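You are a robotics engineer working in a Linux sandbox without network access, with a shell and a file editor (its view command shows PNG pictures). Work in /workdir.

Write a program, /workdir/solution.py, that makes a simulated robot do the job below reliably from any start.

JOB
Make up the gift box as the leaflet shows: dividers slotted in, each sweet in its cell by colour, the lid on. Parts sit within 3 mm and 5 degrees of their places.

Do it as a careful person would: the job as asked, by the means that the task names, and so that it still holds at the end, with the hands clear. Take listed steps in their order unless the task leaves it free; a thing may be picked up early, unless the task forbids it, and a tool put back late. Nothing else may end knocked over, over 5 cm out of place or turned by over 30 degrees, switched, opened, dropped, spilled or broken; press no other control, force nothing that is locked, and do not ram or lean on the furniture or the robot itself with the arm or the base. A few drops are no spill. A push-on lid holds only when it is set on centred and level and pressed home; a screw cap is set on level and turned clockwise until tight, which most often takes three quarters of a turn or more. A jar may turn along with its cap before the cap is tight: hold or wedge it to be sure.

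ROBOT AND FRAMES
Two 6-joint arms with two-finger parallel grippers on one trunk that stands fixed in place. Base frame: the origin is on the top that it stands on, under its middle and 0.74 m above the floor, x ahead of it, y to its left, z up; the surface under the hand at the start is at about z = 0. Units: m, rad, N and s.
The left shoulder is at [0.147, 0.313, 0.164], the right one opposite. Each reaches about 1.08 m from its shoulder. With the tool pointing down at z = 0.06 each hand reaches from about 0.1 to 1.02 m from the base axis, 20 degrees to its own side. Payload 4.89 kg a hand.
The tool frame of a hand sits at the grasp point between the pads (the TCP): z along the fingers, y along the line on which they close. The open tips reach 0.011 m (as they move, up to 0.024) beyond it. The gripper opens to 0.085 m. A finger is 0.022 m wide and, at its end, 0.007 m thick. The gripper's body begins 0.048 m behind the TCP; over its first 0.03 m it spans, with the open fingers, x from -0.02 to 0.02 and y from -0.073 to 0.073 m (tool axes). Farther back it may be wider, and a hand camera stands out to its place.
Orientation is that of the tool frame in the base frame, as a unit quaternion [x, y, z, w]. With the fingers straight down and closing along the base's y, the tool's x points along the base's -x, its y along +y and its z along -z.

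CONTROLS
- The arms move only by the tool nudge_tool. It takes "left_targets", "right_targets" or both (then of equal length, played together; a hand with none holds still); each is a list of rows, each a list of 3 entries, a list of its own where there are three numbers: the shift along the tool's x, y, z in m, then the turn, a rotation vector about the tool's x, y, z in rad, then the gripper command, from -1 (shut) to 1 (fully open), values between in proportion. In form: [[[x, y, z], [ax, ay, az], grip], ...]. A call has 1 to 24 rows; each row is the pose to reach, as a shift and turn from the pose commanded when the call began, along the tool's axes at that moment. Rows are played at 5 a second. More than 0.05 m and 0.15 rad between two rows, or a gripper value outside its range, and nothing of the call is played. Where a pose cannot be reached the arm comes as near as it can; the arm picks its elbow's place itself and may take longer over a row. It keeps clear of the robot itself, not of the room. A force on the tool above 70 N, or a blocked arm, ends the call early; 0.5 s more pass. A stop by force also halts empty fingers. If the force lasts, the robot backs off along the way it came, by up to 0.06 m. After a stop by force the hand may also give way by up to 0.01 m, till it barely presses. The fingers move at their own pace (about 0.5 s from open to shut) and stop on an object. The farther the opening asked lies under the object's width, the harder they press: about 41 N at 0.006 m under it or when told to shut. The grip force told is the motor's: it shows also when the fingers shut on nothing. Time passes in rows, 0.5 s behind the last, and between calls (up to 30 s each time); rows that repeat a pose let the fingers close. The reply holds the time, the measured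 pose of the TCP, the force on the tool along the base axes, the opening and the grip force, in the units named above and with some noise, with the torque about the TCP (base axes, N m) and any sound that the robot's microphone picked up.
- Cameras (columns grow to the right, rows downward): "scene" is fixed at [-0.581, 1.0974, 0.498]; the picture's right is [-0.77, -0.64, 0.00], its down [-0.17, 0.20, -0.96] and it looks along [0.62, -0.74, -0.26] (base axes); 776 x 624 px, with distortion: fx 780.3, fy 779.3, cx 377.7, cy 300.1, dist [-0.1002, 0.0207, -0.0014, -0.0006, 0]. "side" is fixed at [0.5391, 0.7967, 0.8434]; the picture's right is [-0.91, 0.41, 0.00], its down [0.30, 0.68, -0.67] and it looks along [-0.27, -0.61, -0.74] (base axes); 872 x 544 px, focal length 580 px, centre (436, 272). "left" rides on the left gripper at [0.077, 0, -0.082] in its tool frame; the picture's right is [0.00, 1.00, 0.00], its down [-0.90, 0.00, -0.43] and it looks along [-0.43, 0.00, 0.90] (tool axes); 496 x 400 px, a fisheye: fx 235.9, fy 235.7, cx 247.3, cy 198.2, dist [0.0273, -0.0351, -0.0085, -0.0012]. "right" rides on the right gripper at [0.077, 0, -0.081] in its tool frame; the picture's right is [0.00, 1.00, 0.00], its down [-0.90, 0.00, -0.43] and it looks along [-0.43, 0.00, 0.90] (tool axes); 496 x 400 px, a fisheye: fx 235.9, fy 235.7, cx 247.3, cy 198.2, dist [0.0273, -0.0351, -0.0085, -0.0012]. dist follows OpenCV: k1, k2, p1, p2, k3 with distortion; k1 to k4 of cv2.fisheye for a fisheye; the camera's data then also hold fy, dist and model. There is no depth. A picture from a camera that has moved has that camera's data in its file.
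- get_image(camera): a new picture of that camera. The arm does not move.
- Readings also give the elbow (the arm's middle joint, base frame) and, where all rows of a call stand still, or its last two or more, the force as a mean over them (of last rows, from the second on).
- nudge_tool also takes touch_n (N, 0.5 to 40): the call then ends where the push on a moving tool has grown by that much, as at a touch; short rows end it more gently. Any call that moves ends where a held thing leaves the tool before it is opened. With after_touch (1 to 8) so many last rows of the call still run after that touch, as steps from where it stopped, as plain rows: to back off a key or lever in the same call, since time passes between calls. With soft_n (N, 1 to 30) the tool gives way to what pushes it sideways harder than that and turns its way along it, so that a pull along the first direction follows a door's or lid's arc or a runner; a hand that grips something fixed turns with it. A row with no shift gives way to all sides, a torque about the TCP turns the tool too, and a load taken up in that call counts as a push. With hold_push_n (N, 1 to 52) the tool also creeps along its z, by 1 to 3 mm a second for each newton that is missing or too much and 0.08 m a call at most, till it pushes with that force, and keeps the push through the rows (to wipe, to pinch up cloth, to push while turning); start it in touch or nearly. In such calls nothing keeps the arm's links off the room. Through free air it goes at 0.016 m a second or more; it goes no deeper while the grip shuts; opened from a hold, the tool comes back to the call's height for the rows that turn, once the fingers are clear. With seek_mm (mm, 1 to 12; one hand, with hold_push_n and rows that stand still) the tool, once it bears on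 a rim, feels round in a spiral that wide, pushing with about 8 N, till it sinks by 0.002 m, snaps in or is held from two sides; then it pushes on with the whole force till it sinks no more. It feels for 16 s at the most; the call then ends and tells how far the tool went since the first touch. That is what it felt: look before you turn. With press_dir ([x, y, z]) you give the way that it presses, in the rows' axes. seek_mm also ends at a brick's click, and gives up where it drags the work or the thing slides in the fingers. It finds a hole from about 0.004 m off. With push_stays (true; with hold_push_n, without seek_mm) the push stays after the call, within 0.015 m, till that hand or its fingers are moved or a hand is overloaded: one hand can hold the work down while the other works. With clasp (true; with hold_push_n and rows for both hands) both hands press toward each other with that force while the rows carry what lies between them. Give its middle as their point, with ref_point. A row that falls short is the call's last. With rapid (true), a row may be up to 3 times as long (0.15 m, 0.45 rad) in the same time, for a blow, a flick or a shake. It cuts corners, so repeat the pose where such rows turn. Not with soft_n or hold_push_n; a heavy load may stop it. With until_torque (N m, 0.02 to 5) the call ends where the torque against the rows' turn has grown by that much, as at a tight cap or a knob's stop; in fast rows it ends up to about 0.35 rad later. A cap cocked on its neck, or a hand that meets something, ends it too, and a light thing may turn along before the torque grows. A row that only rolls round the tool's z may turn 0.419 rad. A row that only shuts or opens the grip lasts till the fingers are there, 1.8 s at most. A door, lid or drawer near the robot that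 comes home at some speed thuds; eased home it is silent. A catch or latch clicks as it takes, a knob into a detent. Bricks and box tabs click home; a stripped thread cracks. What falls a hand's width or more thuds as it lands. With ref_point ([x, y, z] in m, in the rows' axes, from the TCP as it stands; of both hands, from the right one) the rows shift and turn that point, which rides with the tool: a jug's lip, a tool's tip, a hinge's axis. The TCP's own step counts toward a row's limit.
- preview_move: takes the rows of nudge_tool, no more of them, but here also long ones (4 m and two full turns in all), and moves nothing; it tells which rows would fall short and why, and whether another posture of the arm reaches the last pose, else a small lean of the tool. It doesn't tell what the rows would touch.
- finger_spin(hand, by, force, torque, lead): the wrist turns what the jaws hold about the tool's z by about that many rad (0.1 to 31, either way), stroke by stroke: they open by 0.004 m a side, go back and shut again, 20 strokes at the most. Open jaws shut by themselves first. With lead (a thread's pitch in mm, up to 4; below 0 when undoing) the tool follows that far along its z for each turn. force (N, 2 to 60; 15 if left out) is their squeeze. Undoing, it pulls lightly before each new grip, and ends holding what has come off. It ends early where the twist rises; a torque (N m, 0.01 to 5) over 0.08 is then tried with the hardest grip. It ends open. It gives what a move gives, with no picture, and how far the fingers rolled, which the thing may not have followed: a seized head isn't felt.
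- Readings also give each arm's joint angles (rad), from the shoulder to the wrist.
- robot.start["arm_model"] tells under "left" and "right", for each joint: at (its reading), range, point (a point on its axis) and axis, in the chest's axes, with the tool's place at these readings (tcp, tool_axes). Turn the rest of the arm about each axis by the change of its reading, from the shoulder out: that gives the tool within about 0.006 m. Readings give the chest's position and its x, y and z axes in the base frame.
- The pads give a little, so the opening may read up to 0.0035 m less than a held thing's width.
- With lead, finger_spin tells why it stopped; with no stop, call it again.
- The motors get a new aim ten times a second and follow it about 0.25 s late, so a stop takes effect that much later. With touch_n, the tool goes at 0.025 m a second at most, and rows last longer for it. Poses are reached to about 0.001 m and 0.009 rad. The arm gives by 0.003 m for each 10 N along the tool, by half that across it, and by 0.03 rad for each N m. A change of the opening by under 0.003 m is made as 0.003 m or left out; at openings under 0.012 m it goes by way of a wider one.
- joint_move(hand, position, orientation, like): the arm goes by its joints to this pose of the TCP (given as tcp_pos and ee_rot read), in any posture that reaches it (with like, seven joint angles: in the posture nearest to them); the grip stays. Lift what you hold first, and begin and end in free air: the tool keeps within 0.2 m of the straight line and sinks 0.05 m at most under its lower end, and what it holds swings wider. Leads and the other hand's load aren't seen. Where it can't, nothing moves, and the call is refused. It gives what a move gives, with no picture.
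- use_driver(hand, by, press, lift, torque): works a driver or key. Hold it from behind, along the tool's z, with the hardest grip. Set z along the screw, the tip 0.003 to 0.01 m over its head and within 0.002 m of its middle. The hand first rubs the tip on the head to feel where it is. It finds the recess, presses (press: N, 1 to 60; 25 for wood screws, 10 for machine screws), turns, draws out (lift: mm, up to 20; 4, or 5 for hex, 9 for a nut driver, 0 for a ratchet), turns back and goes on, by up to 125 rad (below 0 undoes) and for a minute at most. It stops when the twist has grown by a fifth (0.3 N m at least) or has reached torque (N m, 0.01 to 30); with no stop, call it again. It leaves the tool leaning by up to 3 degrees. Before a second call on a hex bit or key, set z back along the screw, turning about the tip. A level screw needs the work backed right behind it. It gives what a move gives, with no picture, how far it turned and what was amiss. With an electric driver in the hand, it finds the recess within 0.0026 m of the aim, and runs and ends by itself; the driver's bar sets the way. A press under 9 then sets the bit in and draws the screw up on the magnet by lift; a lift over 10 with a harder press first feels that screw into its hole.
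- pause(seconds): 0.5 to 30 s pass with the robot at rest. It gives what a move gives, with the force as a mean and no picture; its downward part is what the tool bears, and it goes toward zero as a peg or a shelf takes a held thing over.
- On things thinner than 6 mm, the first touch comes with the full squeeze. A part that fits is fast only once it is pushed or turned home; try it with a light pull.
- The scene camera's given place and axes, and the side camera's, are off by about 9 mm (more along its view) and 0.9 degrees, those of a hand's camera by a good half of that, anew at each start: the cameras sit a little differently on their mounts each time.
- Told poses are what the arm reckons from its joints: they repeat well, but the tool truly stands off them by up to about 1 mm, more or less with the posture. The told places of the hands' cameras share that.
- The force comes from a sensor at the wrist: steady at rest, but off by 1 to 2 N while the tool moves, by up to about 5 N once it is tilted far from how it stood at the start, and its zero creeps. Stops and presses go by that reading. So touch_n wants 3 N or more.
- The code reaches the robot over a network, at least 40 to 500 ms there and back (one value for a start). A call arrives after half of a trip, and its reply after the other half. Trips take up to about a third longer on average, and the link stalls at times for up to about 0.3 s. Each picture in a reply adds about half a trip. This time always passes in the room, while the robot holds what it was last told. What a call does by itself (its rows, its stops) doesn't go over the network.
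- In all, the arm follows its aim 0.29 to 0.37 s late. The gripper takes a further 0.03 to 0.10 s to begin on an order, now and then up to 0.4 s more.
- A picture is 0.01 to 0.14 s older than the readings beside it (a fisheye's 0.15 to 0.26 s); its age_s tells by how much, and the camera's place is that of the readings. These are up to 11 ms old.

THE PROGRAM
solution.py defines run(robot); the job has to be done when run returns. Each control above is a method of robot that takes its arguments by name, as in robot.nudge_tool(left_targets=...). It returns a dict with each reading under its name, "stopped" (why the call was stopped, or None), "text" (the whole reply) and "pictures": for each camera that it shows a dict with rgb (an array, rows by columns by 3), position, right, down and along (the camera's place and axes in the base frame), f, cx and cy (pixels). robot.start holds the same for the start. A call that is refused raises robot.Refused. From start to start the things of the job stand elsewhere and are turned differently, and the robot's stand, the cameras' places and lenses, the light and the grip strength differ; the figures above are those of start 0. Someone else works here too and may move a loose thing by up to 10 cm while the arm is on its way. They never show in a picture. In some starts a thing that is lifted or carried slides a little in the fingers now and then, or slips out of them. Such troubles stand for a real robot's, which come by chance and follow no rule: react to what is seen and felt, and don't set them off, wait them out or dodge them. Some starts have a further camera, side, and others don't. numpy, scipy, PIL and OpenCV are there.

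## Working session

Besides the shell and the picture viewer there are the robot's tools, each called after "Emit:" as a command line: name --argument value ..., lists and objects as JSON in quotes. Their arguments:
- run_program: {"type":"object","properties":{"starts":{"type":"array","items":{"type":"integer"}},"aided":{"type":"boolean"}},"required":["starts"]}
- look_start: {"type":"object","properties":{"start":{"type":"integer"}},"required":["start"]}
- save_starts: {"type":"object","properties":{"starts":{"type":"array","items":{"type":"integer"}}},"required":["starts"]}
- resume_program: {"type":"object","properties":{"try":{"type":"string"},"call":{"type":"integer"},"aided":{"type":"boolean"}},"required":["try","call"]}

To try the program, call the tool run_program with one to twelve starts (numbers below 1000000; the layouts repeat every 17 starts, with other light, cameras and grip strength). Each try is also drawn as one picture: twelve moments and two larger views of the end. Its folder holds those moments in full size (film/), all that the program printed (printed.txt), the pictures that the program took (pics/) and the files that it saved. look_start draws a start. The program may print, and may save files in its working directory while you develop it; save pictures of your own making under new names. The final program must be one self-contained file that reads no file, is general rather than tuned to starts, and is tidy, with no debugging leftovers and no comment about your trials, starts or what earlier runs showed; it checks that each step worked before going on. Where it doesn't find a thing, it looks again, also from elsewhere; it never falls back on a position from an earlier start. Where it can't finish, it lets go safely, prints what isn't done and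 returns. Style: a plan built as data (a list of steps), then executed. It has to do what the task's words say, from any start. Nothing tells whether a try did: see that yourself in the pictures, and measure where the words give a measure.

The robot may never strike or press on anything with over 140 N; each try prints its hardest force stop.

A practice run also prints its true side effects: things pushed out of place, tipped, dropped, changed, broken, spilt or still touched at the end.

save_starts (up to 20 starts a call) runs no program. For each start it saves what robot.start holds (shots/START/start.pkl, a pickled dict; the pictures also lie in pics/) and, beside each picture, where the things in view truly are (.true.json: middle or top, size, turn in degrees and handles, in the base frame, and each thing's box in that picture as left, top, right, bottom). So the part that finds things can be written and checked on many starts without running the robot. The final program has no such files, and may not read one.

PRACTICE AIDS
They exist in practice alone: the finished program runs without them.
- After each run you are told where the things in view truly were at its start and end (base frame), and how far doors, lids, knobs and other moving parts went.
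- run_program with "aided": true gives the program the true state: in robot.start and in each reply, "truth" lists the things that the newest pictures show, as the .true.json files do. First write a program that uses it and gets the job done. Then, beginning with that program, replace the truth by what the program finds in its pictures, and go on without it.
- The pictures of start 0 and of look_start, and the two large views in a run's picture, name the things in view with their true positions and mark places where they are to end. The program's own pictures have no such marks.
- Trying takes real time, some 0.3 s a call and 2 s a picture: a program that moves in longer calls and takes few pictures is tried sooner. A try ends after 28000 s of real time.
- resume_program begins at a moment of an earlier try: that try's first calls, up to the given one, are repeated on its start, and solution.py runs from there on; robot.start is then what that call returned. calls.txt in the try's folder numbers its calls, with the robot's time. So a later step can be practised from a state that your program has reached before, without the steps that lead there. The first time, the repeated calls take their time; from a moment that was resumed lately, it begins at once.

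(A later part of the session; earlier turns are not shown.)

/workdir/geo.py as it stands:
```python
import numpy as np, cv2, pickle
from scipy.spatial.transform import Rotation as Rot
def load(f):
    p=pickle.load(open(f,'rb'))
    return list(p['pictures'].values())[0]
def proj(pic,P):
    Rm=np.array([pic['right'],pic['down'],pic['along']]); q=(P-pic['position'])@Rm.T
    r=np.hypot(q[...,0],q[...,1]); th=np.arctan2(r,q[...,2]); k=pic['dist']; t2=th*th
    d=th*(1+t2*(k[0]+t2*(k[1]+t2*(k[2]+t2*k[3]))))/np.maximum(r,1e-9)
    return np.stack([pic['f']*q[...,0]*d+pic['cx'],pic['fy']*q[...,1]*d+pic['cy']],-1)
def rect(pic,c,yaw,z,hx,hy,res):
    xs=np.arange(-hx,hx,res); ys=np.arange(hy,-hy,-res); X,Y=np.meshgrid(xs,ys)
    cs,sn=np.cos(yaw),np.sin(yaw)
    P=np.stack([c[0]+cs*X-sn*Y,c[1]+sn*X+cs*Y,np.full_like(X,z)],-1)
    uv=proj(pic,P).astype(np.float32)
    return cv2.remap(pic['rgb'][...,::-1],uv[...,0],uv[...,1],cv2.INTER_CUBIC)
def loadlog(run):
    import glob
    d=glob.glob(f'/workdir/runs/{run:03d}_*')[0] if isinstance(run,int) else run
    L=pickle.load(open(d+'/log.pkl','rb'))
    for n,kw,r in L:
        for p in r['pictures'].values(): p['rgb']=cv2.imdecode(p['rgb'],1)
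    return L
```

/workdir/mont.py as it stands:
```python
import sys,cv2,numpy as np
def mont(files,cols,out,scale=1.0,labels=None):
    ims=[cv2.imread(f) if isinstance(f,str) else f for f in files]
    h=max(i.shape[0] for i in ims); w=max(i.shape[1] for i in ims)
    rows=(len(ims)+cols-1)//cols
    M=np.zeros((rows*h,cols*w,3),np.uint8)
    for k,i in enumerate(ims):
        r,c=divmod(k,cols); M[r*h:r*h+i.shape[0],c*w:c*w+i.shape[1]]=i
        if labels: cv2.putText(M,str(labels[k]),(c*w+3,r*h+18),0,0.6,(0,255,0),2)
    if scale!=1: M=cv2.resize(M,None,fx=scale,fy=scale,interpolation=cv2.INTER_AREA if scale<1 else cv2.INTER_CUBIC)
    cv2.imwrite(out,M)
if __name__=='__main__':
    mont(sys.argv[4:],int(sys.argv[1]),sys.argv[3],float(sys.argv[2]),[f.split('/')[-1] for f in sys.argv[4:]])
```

```bash
cd /workdir; ls runs/017_start1; cat runs/017_start1/printed.txt; cat runs/017_start11/notes.txt | grep -v sink | cut -c1-150
```

```text
calls.txt
film
film.png
log.pkl
notes.txt
pics
printed.txt
solution.py
The gift box is made up.
0 STEP clear the hands
4 STEP look at the box with the left hand
15 calib 0.943 [0.076,0.003,-0.077]
15 STEP look at the box with the right hand
27 calib 0.946 [0.076,-0.002,-0.088]
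27 STEP slot in the first long divider
43 grip False [1.8,-0.5,-0.] [4.,-0.,31.] 0.085
46 divider 0.714 [1.2,-0.1,0.] [0.,0.,0.003]
48 divider 0.663 [0.194,0.257,0.] [0.,0.,-0.004]
57 reached [-0.117,-0.133,0.399] -0.040
58 clamp 0.004 17.900
63 track 0.938 0.916 [0.5,0.3,0.] -0.001
74 level -0.283 [-0.004,-0.002] 9.880
77 track 0.987 0.979 [-0.009,-0.097,0.] 0.001
77 held 0.940 [-0.,0.381,0.] 0.008
107 home True 6.116 0.000
111 track 0.952 0.925 [-0.6,-0.1,0.] -0.001
111 seated 0.804 [-0.,-0.408,0.]
111 STEP slot in the second long divider
112 grip False [-1.3,-0.,0.] [0.,0.,32.] 0.086
115 divider 0.865 [1.4,-0.2,0.] [0.,0.,-0.]
117 divider 0.857 [-0.119,0.186,0.] [0.,0.,-0.001]
126 reached [-0.017,0.115,0.1] 0.170
127 clamp 0.004 17.700
132 track 0.903 0.884 [0.7,0.1,0.] -0.001
143 level 0.001 [-0.001,0.006] 8.400
146 track 0.968 0.932 [-0.7,0.,0.] 0.002
146 held 0.782 [-0.,-0.322,-0.] 0.005
174 home True 5.900 -0.103
178 track 0.996 0.994 [0.5,-0.7,0.] 0.003
178 seated 0.973 [0.,0.332,0.]
178 STEP slot in the first short divider
179 grip False [-1.3,-0.,0.] [0.,0.,32.] 0.085
181 divider 0.930 [0.7,0.3,0.] [0.,0.,-0.002]
183 divider 0.911 [-0.021,-0.11,0.] [0.,0.,0.]
192 reached [0.8,0.6,0.1] -0.180
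193 clamp 0.004 17.700
198 track 0.907 0.856 [0.8,0.9,0.] 0.001
209 level -0.200 [0.001,0.003] 9.060
212 track 0.950 0.885 [-0.4,-0.9,0.] -0.002
212 held 0.913 [0.,-0.09,0.] 0.003
219 wiggle 5
246 home True 6.100 -0.081
250 track 0.992 0.983 [0.193,-0.136,0.] 0.004
250 seated 0.960 [-0.,0.245,0.]
250 STEP slot in the second short divider
251 grip False [-1.3,-0.,0.] [0.,0.,32.] 0.085
254 divider 0.965 [0.332,0.444,0.] [0.,0.,-0.001]
256 divider 0.916 [-0.081,-0.127,0.] [0.,0.,-0.]
264 reached [0.1,-0.4,0.5] 0.140
265 clamp 0.004 17.300
270 track 0.886 0.815 [0.8,1.,0.] 0.001
281 level -0.100 [-0.001,-0.001] 8.640
284 track 0.962 0.913 [-0.7,-0.6,0.] -0.000
284 held 0.783 [-0.,0.004,-0.] 0.002
292 wiggle 5
318 home True 6.100 -0.099
322 track 0.996 0.992 [-0.385,-0.352,0.] -0.000
322 seated 0.880 [-0.,-0.006,0.]
322 STEP put the pink sweet in row 1, cell 1
332 sweet pink 0 [0.126,-0.048,0.] 1.111
334 sweet pink 0 [0.001,0.012,0.] 1.103
336 pinch 38.700 39.000 0.000
338 pinch 37.343 39.000 2.600
343 track 0.888 0.847 [-0.4,-0.6,0.] -0.007
358 down [0.2,0.,-1.4] 3.200 0.039 2.200
362 track 0.944 0.903 [-0.481,0.12,0.] 0.000
362 in cell pink -1 1 [1.3,0.7,0.] 1.107
362 STEP put the green sweet in row 1, cell 2
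365 sweet green 0 [-0.6,-0.3,0.] 1.047
367 sweet green 0 [-0.261,0.197,0.] 1.155
369 pinch 38.700 39.700 0.900
371 pinch 37.664 39.700 2.200
373 pinch 37.093 39.700 4.300
377 track 0.948 0.946 [0.216,-0.289,0.] -0.002
391 down [0.246,0.369,-0.2] 1.400 0.040 3.700
395 track 0.986 0.962 [0.032,0.181,0.] 0.000
395 in cell green 0 1 [0.7,-0.4,0.] 1.253
395 STEP put the purple sweet in row 1, cell 3
398 sweet purple 0 [-0.027,-0.371,0.] 0.996
400 sweet purple 0 [0.028,0.211,0.] 0.925
402 pinch 38.700 39.000 0.800
405 pinch 37.629 39.000 2.700
409 track 0.884 0.810 [0.106,-0.089,0.] 0.000
423 down [-0.248,-0.183,0.1] 2.300 0.039 2.300
427 track 0.988 0.984 [-0.101,0.018,0.] -0.001
427 in cell purple 1 1 [-0.394,0.234,0.] 0.965
427 STEP put the white sweet in row 2, cell 1
430 sweet white 0 [0.124,0.227,0.] 1.007
432 sweet white 0 [0.373,-0.271,0.] 1.018
434 pinch 38.700 38.700 0.000
437 pinch 37.343 38.700 2.100
439 pinch 36.736 38.700 4.200
444 track 0.824 0.714 [-0.248,0.127,0.] 0.001
459 down [-0.193,-0.399,-0.3] 3.170 0.039 4.400
463 track 0.903 0.857 [-1.,0.2,0.] -0.002
463 in cell white -1 0 [0.2,0.8,0.] 1.053
463 STEP put the yellow sweet in row 2, cell 2
470 sweet yellow -0.300 [-0.486,0.187,0.] 1.216
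472 sweet yellow -0.300 [0.055,-0.264,0.] 1.654
474 pinch 38.700 39.700 1.100
476 pinch 37.736 39.700 3.200
495 down [1.2,-0.6,-1.9] 2.950 0.040 3.700
500 sweet yellow 0 [0.7,-0.9,0.] 1.460
502 sweet yellow 0 [0.185,0.093,0.] 1.551
504 pinch 38.700 39.700 1.200
506 pinch 37.771 39.700 3.200
510 track 0.962 0.940 [0.193,-0.2,0.] -0.001
524 down [-0.3,-0.2,-0.6] 2.250 0.040 3.600
528 track 0.972 0.969 [0.284,0.048,0.] -0.000
528 in cell yellow 0 0 [-0.311,-0.391,0.] 1.048
528 STEP put the white sweet in row 2, cell 3
531 sweet white 0 [-0.9,0.5,0.] 1.033
533 sweet white 0 [0.194,-0.094,0.] 0.892
535 pinch 38.700 39.700 0.400
537 pinch 37.486 39.700 2.600
541 track 0.924 0.832 [-0.255,0.076,0.] 0.003
555 down [0.241,-0.361,0.4] 2.560 0.040 3.300
559 track 0.995 0.986 [-0.095,0.179,0.] -0.002
559 in cell white 1 0 [-0.077,-0.389,0.] 1.345
559 STEP put the purple sweet in row 3, cell 1
562 sweet purple 0 [0.187,0.117,0.] 0.681
564 sweet purple 0 [-0.098,-0.005,0.] 1.014
566 pinch 38.700 39.700 1.000
568 pinch 37.700 39.700 3.100
573 track 0.740 0.602 [0.019,-0.272,0.] -0.001
587 down [0.019,0.176,0.] 1.340 0.040 3.600
591 track 0.935 0.905 [0.165,0.235,0.] -0.001
591 in cell purple -1 -1 [0.364,0.368,0.] 1.133
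591 STEP put the green sweet in row 3, cell 2
598 sweet green -0.300 [-0.462,0.04,0.] 0.777
600 sweet green -0.300 [0.136,0.042,0.] 0.781
602 pinch 38.700 39.000 0.000
604 pinch 37.343 39.000 2.500
623 down [0.9,-0.6,-2.6] 1.300 0.039 2.400
628 sweet green 0 [1.,-0.5,0.] 1.044
630 sweet green 0 [-0.117,-0.116,0.] 1.004
632 pinch 38.700 39.700 2.000
634 pinch 38.057 39.700 3.100
638 track 0.902 0.815 [-0.062,-0.21,0.] 0.001
652 down [0.459,0.192,-0.1] 1.410 0.040 2.800
656 track 0.991 0.985 [0.342,0.203,0.] 0.003
656 in cell green 0 -1 [0.477,-0.228,0.] 1.180
656 STEP put the pink sweet in row 3, cell 3
659 sweet pink 0 [-0.168,-0.206,0.] 1.033
661 sweet pink 0 [0.191,0.338,0.] 1.079
663 pinch 38.700 40.000 1.200
665 pinch 37.771 39.700 3.000
670 track 0.856 0.848 [-0.201,-0.301,0.] -0.001
684 down [0.067,0.102,-0.2] 2.380 0.040 3.000
688 track 0.980 0.952 [-0.201,0.115,0.] -0.000
688 in cell pink 1 -1 [-0.24,0.374,0.] 1.234
688 STEP check the pink sweet in row 1, cell 1
690 track 0.957 0.905 [0.343,0.026,0.] 0.002
690 in cell pink -1 1 [1.4,0.8,0.] 1.174
690 STEP check the green sweet in row 1, cell 2
693 track 0.986 0.981 [0.205,-0.209,0.] -0.002
693 in cell green 0 1 [0.8,-0.3,0.] 1.245
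693 STEP check the purple sweet in row 1, cell 3
695 track 1.000 1.000 [0.075,0.158,0.] -0.001
695 in cell purple 1 1 [-0.438,0.338,0.] 0.982
695 STEP check the white sweet in row 2, cell 1
697 track 0.876 0.797 [-0.486,0.141,0.] 0.002
697 in cell white -1 0 [0.2,0.9,0.] 1.072
697 STEP check the yellow sweet in row 2, cell 2
699 track 0.968 0.945 [0.5,-0.1,0.] -0.001
699 in cell yellow 0 0 [-0.8,-0.2,0.] 0.852
699 STEP check the white sweet in row 2, cell 3
701 track 0.954 0.914 [-0.012,0.05,0.] -0.001
701 in cell white 1 0 [-0.,-0.5,0.] 1.322
701 STEP check the purple sweet in row 3, cell 1
703 track 0.925 0.897 [-0.356,-0.071,0.] -0.000
703 in cell purple -1 -1 [0.4,0.6,0.] 1.122
703 STEP check the green sweet in row 3, cell 2
705 track 0.995 0.985 [-0.1,-0.086,0.] 0.000
705 in cell green 0 -1 [0.385,-0.165,0.] 1.191
705 STEP check the pink sweet in row 3, cell 3
707 track 0.975 0.952 [-0.062,0.138,0.] -0.001
707 in cell pink 1 -1 [-0.343,0.311,0.] 1.192
707 STEP put the lid on
711 track 0.996 0.990 [0.7,0.5,0.] 0.008
716 lid 0.911 [0.398,0.13,0.] -0.001 0.000 [0.,0.,1.]
719 lid 0.098 [-1.,4.9,0.] -0.037 0.000 [0.,0.,1.]
719 TROUBLE the lid is not where it was seen
723 STEP put the lid on
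725 track 1.000 1.000 [0.049,0.018,0.] 0.000
730 lid 0.880 [0.6,0.5,0.] 0.001 0.000 [0.,0.,1.]
732 lid 0.894 [-0.07,-0.025,0.] -0.001 0.000 [0.,0.,1.]
734 clamp 0.014 20.700
738 track 0.362 0.280 [0.018,-0.277,0.] -0.003
743 track 0.427 0.335 [-0.1,0.9,0.] 0.000
754 level 0.201 [-0.001,-0.005] 10.310
757 track 0.736 0.474 [0.3,0.8,0.] 0.000
757 held 0.663 [0.7,0.2,0.] 0.006
776 pressed 21.580 39.703
780 lid on 0.753 [0.1,-0.3,-0.7] [-0.001,0.002,0.002]
780 STEP clear the hands
```

View /workdir/runs/017_start7/film.png

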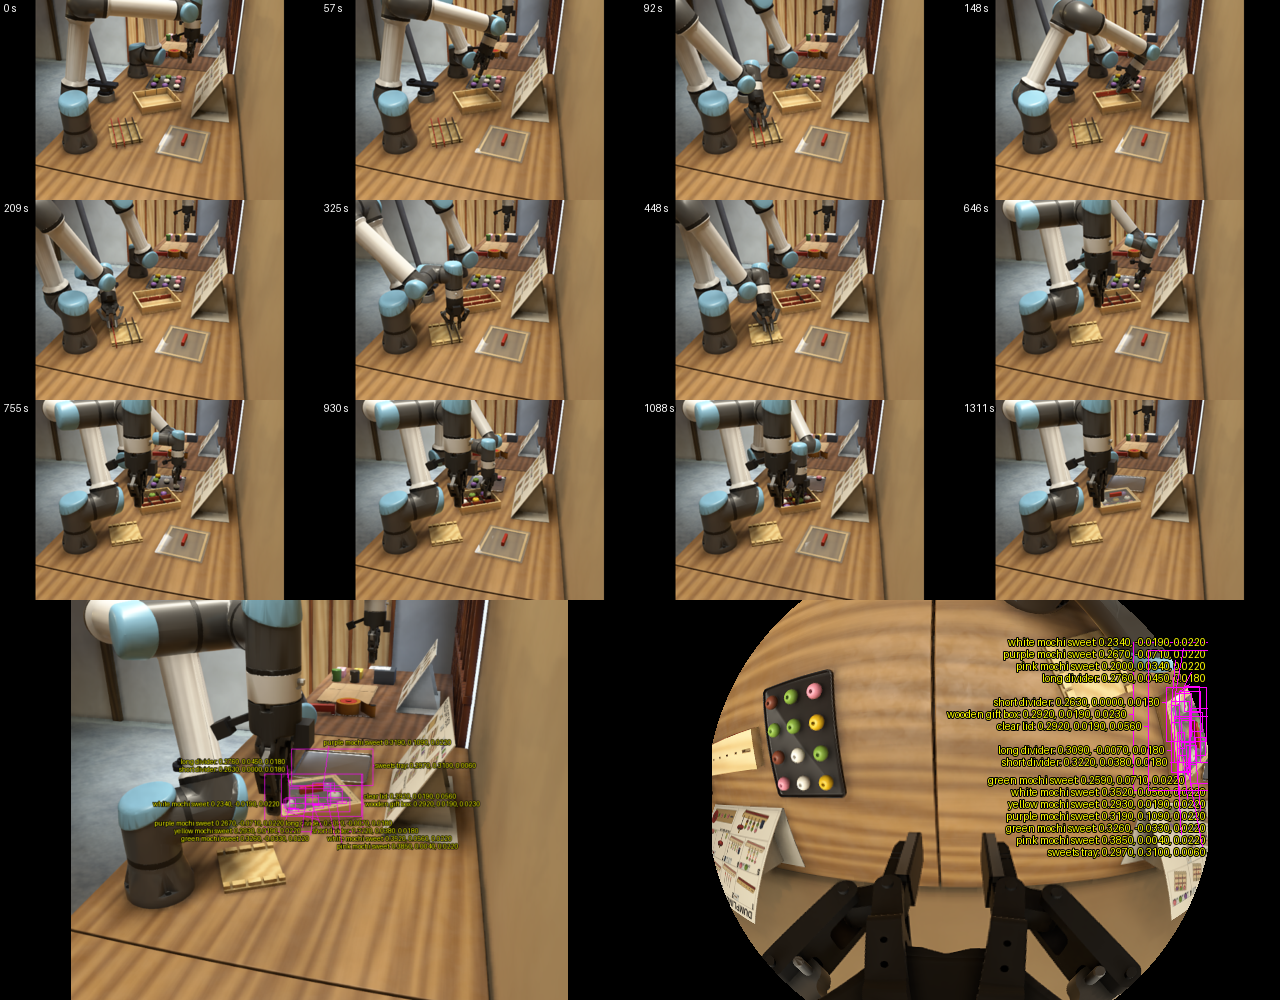

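```bash
cd /workdir && cat > ev.py <<'E'
import sys, pickle, glob, numpy as np, collections
def wrap(a,p): return (a+p/2)%p-p/2
LEAF={(-1,1):'pink',(0,1):'green',(1,1):'purple',(-1,0):'white',(0,0):'yellow',(1,0):'white',(-1,-1):'purple',(0,-1):'green',(1,-1):'pink'}
def judge(things):
    """things: list of (name, middle, turn)"""
    box=[t for t in things if 'wooden gift box' in t[0]][0]
    a=np.radians(box[2]); R=np.array([[np.cos(a),-np.sin(a)],[np.sin(a),np.cos(a)]])
    out=collections.defaultdict(list); bad=[]; cells={}
    for n,m,t in things:
        l=(np.array(m[:2])-box[1][:2])@R*1000; z=m[2]*1000; d=t-box[2]
        if 'long div' in n: e=np.linalg.norm([l[0],abs(l[1])-31,z-18]); r=wrap(d,180); k='div'
        elif 'short div' in n: e=np.linalg.norm([abs(l[0])-35,l[1],z-18]); r=wrap(d-90,180); k='div'
        elif 'mochi' in n:
            c=np.clip(np.rint(l/[70,62]),-1,1); e=np.linalg.norm([*(l-c*[70,62]),z-22]); r=0; k='sweet'
            cells[tuple(int(v) for v in c)]=n.split()[0]
        elif 'clear lid' in n: e=np.linalg.norm([*l,z-56]); r=wrap(d,180); k='lid'
        else: continue
        out[k].append(e)
        if e>3 or abs(r)>5: bad.append((n,l.round(1),z,r))
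    if cells!=LEAF: bad.append(cells)
    return ' '.join(f'{k}[{len(v)}] {max(v):.1f}' for k,v in out.items())+(' OK' if not bad and [len(out[k]) for k in ('div','sweet','lid')]==[4,9,1] else f' BAD {bad}')
if __name__=='__main__':
  for d in sys.argv[1:]:
    log=pickle.load(open(d+'/log.pkl','rb'))
    best=None
    for i,(n,kw,r) in enumerate(log):
        if n=='get_image' and r.get('truth'): best=(i,r['truth'])
    th=[(t['name'],np.array(t.get('middle')),t.get('turn_deg',t.get('turn'))) for t in best[1] if 'middle' in t]
    try: print(d, best[0], len(log), judge(th))
    except Exception as e: print(d,'??',e, best[1][:1])
E
python3 ev.py runs/017_*; for s in 1 7; do grep -v -e sink -e track -e pinch -e 'sweet ' -e 'in cell' -e down runs/017_start$s/notes.txt | cut -c1-120 | head -70; done
```

```text
runs/017_start1 ?? list index out of range [{'name': 'wooden gift box', 'centre': [0.364, 0.015, 0.023], 'size': [0.222, 0.198, 0.046], 'yaw': -4.0, 'tilt': 0, 'foot_top_z': [0.0, 0.046]}]
runs/017_start11 ?? list index out of range [{'name': 'wooden gift box', 'centre': [0.277, -0.052, 0.023], 'size': [0.222, 0.198, 0.046], 'yaw': -166.0, 'tilt': 0, 'foot_top_z': [0.0, 0.046]}]
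runs/017_start7 ?? list index out of range [{'name': 'wooden gift box', 'centre': [0.292, 0.019, 0.023], 'size': [0.222, 0.198, 0.046], 'yaw': 33.0, 'tilt': 0, 'foot_top_z': [0.0, 0.046]}]
0 STEP clear the hands
4 STEP look at the box with the left hand
15 calib 0.957 [0.083,0.004,-0.073]
15 STEP look at the box with the right hand
27 calib 0.934 [0.071,0.005,-0.081]
27 STEP slot in the first long divider
36 grip False [0.9,-0.3,0.] [0.,0.,32.2] 0.123
38 divider 0.960 [1.7,0.2,0.] [0.,0.,0.]
40 divider 0.944 [0.036,0.132,0.] [0.,0.,-0.001]
49 reached [0.035,0.151,0.083] 0.390
50 clamp 0.004 35.000
65 level -0.200 [0.002,-0.] 9.720
68 held 0.859 [0.,0.029,-0.] 0.005
98 home True 6.000 0.000
102 seated 0.976 [-0.,0.054,0.]
102 STEP slot in the second long divider
105 grip False [0.9,-0.3,0.] [0.,0.,32.2] 0.122
107 divider 0.968 [2.,0.4,0.] [0.,0.,-0.]
109 divider 0.929 [-0.138,0.036,0.] [0.,0.,0.001]
118 reached [0.2,0.2,-0.5] -0.600
119 clamp 0.004 35.200
134 level -0.200 [-0.001,-0.001] 8.800
137 held 0.877 [-0.,0.104,0.] 0.005
165 home True 5.900 0.000
169 seated 0.984 [0.,0.051,0.]
169 STEP slot in the first short divider
172 grip False [0.9,-0.3,0.] [0.,0.,32.2] 0.134
174 divider 0.912 [0.8,0.4,0.] [0.,0.,0.001]
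176 divider 0.895 [-0.183,0.022,0.] [0.,0.,0.001]
185 reached [-0.072,0.084,0.283] -0.880
186 clamp 0.004 35.400
201 level -0.400 [-0.002,-0.002] 8.900
204 held 0.862 [0.,-0.163,0.] 0.001
237 home True 6.100 0.000
241 seated 0.868 [0.,-0.5,0.]
241 STEP slot in the second short divider
244 grip False [0.9,-0.3,0.] [0.,0.,32.2] 0.150
246 divider 0.895 [1.,0.2,0.] [0.,0.,-0.001]
248 divider 0.882 [0.025,0.078,0.] [0.,0.,0.001]
256 reached [-0.1,0.3,0.7] -1.080
257 clamp 0.004 35.600
272 level -0.100 [0.,-0.005] 8.650
275 held 0.847 [0.,-0.135,-0.] 0.001
312 home True 5.700 -0.003
316 seated 0.798 [0.,-0.7,0.]
797 STEP put the lid on
806 lid 0.950 [-1.3,0.7,0.] 0.000 0.000 [0.,0.,1.]
809 lid 0.922 [0.374,0.209,0.] -0.000 0.000 [0.,0.,1.]
812 clamp 0.014 38.800
834 level 0.100 [0.004,0.002] 9.710
842 held 0.774 [-0.214,0.093,0.] 0.006
862 pressed 20.100 39.801
866 lid on 0.810 [-0.3,0.2,-0.5] [-0.001,-0.002,0.002]
866 STEP clear the hands
0 STEP clear the hands
4 STEP look at the box with the left hand
15 calib 0.937 [0.082,-0.002,-0.09]
15 STEP look at the box with the right hand
27 calib 0.927 [0.083,0.004,-0.088]
27 STEP slot in the first long divider
51 grip False [2.1,-0.6,0.] [30.,-0.,29.6] 0.121
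54 divider 0.905 [1.9,-0.4,0.] [0.,0.,0.]
56 divider 0.869 [-0.029,0.208,0.] [0.,0.,-0.]
65 reached [-0.198,0.137,0.296] 0.460
66 clamp 0.004 37.600
82 level 0.202 [-0.003,-0.] 9.870
85 held 0.928 [0.,-0.073,0.] 0.004
92 wiggle 5
117 home True 5.994 0.137
121 seated 0.968 [0.,0.218,0.]
121 STEP slot in the second long divider
141 grip False [2.1,-0.8,0.] [35.,-0.,28.] 0.148
144 divider 0.900 [2.2,-0.3,0.] [0.,0.,0.001]
148 divider 0.893 [-0.08,0.032,0.] [0.,0.,-0.001]
157 reached [-0.3,0.3,0.6] -0.170
158 clamp 0.004 37.500
174 level 0.118 [-0.001,0.003] 9.720
177 held 0.886 [-0.,-0.156,-0.] 0.007
185 wiggle 5
206 home True 5.950 0.204
210 seated 0.873 [-0.,0.122,0.]
210 STEP slot in the first short divider
211 grip False [-1.1,-0.,0.] [0.,0.,32.] 0.091
214 divider 0.947 [-0.5,-0.2,0.] [0.,0.,-0.005]
216 divider 0.930 [-0.052,0.018,0.] [0.,0.,-0.001]
225 reached [0.8,0.4,-0.2] 0.040
226 clamp 0.004 37.300
243 level -0.399 [0.001,-0.006] 8.770
246 held 0.917 [-0.,0.153,-0.] 0.002
253 wiggle 5
282 home True 6.100 0.031
286 seated 0.772 [0.,-0.18,0.]
286 STEP slot in the second short divider
298 grip False [2.1,-0.6,0.] [0.,0.,29.6] 0.104
302 divider 0.880 [1.1,-0.7,0.] [0.,0.,0.004]
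304 divider 0.846 [-0.04,0.148,0.] [0.,0.,-0.]
313 reached [-0.107,0.298,0.296] 0.430
314 clamp 0.004 37.200
329 level 0.000 [0.001,0.006] 10.530
332 held 0.851 [-0.,-0.112,0.] 0.002
340 wiggle 5
366 home True 6.101 0.161
370 seated 0.865 [0.,0.061,0.]
788 STEP put the lid on
796 lid 0.979 [0.8,-0.4,0.] -0.000 0.000 [0.,0.,1.]
798 lid 0.933 [-0.069,0.108,0.] -0.001 0.000 [0.,0.,1.]
800 clamp 0.014 40.700
820 level -0.100 [0.006,-0.] 10.060
823 held 0.701 [0.088,-0.1,-0.] 0.004
842 pressed 20.040 39.701
846 lid on 0.706 [-0.1,0.2,-1.2] [-0.002,0.002,0.003]
846 STEP clear the hands
```

```bash
cd /workdir && sed -i "s/th=\[(t\['name'\].*/th=[(t['name'],np.array(t['centre']),t['yaw']) for t in best[1] if 'centre' in t]/" ev.py && python3 ev.py runs/017_* && cat held.py && cat dev.py | head -80
```

```text
runs/017_start1 866 871 div[4] 0.8 sweet[9] 1.0 lid[1] 1.0 OK
runs/017_start11 780 785 div[4] 0.5 sweet[9] 1.2 lid[1] 1.0 OK
runs/017_start7 846 851 div[4] 0.9 sweet[9] 2.1 lid[1] 0.0 OK
import sys
from dev import *
np.set_printoptions(precision=1,suppress=True,linewidth=200)
def held(run,verbose=True):
    L=loadlog(run); last=None
    for i,(n,kw,r) in enumerate(L):
        if 'left_tcp_pos' in r: last=r
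        if n!='get_image' or not r.get('truth'): continue
        side=kw['camera']; T=toolof(last,side)
        t=min(r['truth'],key=lambda t:np.linalg.norm(np.array(t['centre'])-T.pos+0.015*UP))
        p=T.to_local(t['centre'])*1000
        if last[side+'_grip_force']>1 and np.linalg.norm(p)<60: print(i,t['name'][:12],p,'tilt',t['tilt'],'yaw',round(np.degrees(wrap(np.radians(t['yaw'])-T.yaw,np.pi))),'z',t['foot_top_z'],last[side+'_width'],last[side+'_grip_force'])
if __name__=='__main__': held(sys.argv[1])
from lib import *
from geo import loadlog
from mont import mont
import pickle, json, glob
def toolof(r,side): return Frame(np.array(r[side+'_tcp_pos']),Rotation.from_quat(r[side+'_ee_rot']).as_matrix())
def views(run,cams=None):
    """{index: View}; cameras are built from the first picture of each side"""
    L=loadlog(run); cams={} if cams is None else cams; out={}; last=None
    for i,(n,kw,r) in enumerate(L):
        if 'left_tcp_pos' in r: last=r
        for side,p in r['pictures'].items():
            if side not in ('left','right'): continue
            if side not in cams: cams[side]=Camera(p,toolof(last,side))
            v=View(p,cams[side],last[side+'_tcp_pos'],last[side+'_width']); v.side=side; v.truth=r.get('truth'); v.raw=p['rgb']; v.opening=last[side+'_width']
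            if n=='get_image': out[i]=v
    return out,cams,L
def top(v,frame,hx,hy,cell,img=None):
    x,y=np.meshgrid(np.arange(-hx,hx,cell),np.arange(hy,-hy,-cell))
    uv=v.project(frame.to_world(np.stack([x,y,0*x],-1))).astype(np.float32)
    return cv2.remap(v.raw[...,::-1].copy() if img is None else img,uv[...,0],uv[...,1],cv2.INTER_CUBIC)
def draw(v,outline=None,frame=None,s=2,im=None,col=(0,255,0),gamma=0.8):
    if im is None: im=cv2.resize((255*(v.raw[...,::-1]/255.)**gamma).astype(np.uint8),None,fx=s,fy=s,interpolation=cv2.INTER_CUBIC)
    if outline is not None:
        for p in v.project(frame.to_world(outline.points if hasattr(outline,'points') else outline)):
            cv2.circle(im,(int((p[0]+.5)*s),int((p[1]+.5)*s)),1,col,-1)
    return im
def shot(s,side):
    S=pickle.load(open(f'shots/{s}/start.pkl','rb')); p=S['pictures'][side]
    v=View(p,Camera(p,toolof(S,side)),S[side+'_tcp_pos'],S[side+'_width']); v.raw=p['rgb']
    T=[]
    for fn in glob.glob(f'shots/{s}/pics/*.true.json'):
        J=json.load(open(fn)); J=J if isinstance(J,list) else J.get('things',J)
        for t in J:
            if not any(u['name']==t['name'] and u['centre']==t['centre'] for u in T): T.append(t)
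    v.truth=T
    return v
def err(frame,T,name):
    c=[t for t in T if t['name'].startswith(name)]
    if not c: return None
    t=min(c,key=lambda t:np.hypot(*(np.array(t['centre'][:2])-frame.pos[:2])))
    F=Frame.flat(*t['centre'][:2],np.radians(t['yaw']))
    return (F.to_local(frame.pos)[:2]*1000).round(1).tolist(),round(float(np.degrees(wrap(frame.yaw-F.yaw,np.pi))),1)
_cal={}
def survey(s):
    V,cams,L=views(f'runs/012_start{s}'); k=sorted(V); W=[V[i] for i in k]
    b=[t for t in W[3].truth if 'wooden' in t['name']][0]; box=Frame.flat(*b['centre'][:2],np.radians(b['yaw']))
    moved=s in (2,4,8,9,14)
    f=fit_outline(W[2:7] if moved else W[1:5],EMPTY_BOX,box,reaches=(12,8,4,2.5,2,1.5),calibrate=True)
    g=fit_outline(W[8:12],EMPTY_BOX,box,reaches=(12,8,4,2.5,2,1.5),calibrate=True)
    for c in cams.values(): c.calibrated=True
    for v in W: v.clear=v._clear_pixels(v.opening)
    return W
STARTS=[1, 2, 3, 4, 7, 8, 9, 10, 11, 12, 14, 15]
def jobviews(run):
    """views of a job run, calibrated from its own calibration pictures"""
    V,cams,L=views(run); notes=open(run+'/notes.txt').read().splitlines()
    for line in notes:
        w=line.split()
        if len(w)>2 and w[1]=='calib' and float(w[2])>0.8:
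            k=[i for i in sorted(V) if i<=int(w[0])][-4:]; W=[V[i] for i in k]
            f=find_box(W[2],(0.33,-0.03),0.25)
            if W[0].truth:
                b=[t for t in W[2].truth if 'wooden' in t['name']][0]; box=Frame.flat(*b['centre'][:2],np.radians(b['yaw']))
            else: box=Frame.flat(*f.frame.pos[:2],f.frame.yaw)
            fit_outline(W,EMPTY_BOX,box,reaches=(12,8,4,2.5,2,1.5),calibrate=True); W[0].camera.calibrated=True
    for v in V.values(): v.clear=v._clear_pixels(v.opening)
    return V,L
def drops():
    D=pickle.load(open('v/drops.pkl','rb'))
    for d in D:
        for v in d[4]: v.rgb=v.rgb.astype(np.float32); v.grey=v.rgb@GREY; v.log=np.log(v.rgb+8)
    return D
def stored(name):
    for run,i,d,png in pickle.load(open(name,'rb')):
        v=View.__new__(View); v.__dict__.update(d); v.raw=cv2.imdecode(png,1)
        v.rgb=cv2.GaussianBlur(v.raw.astype(np.float32),(0,0),0.6); v.grey=v.rgb@GREY; v.log=np.log(v.rgb+8); v.clear=v._clear_pixels(v.opening)
        yield run,i,v
```

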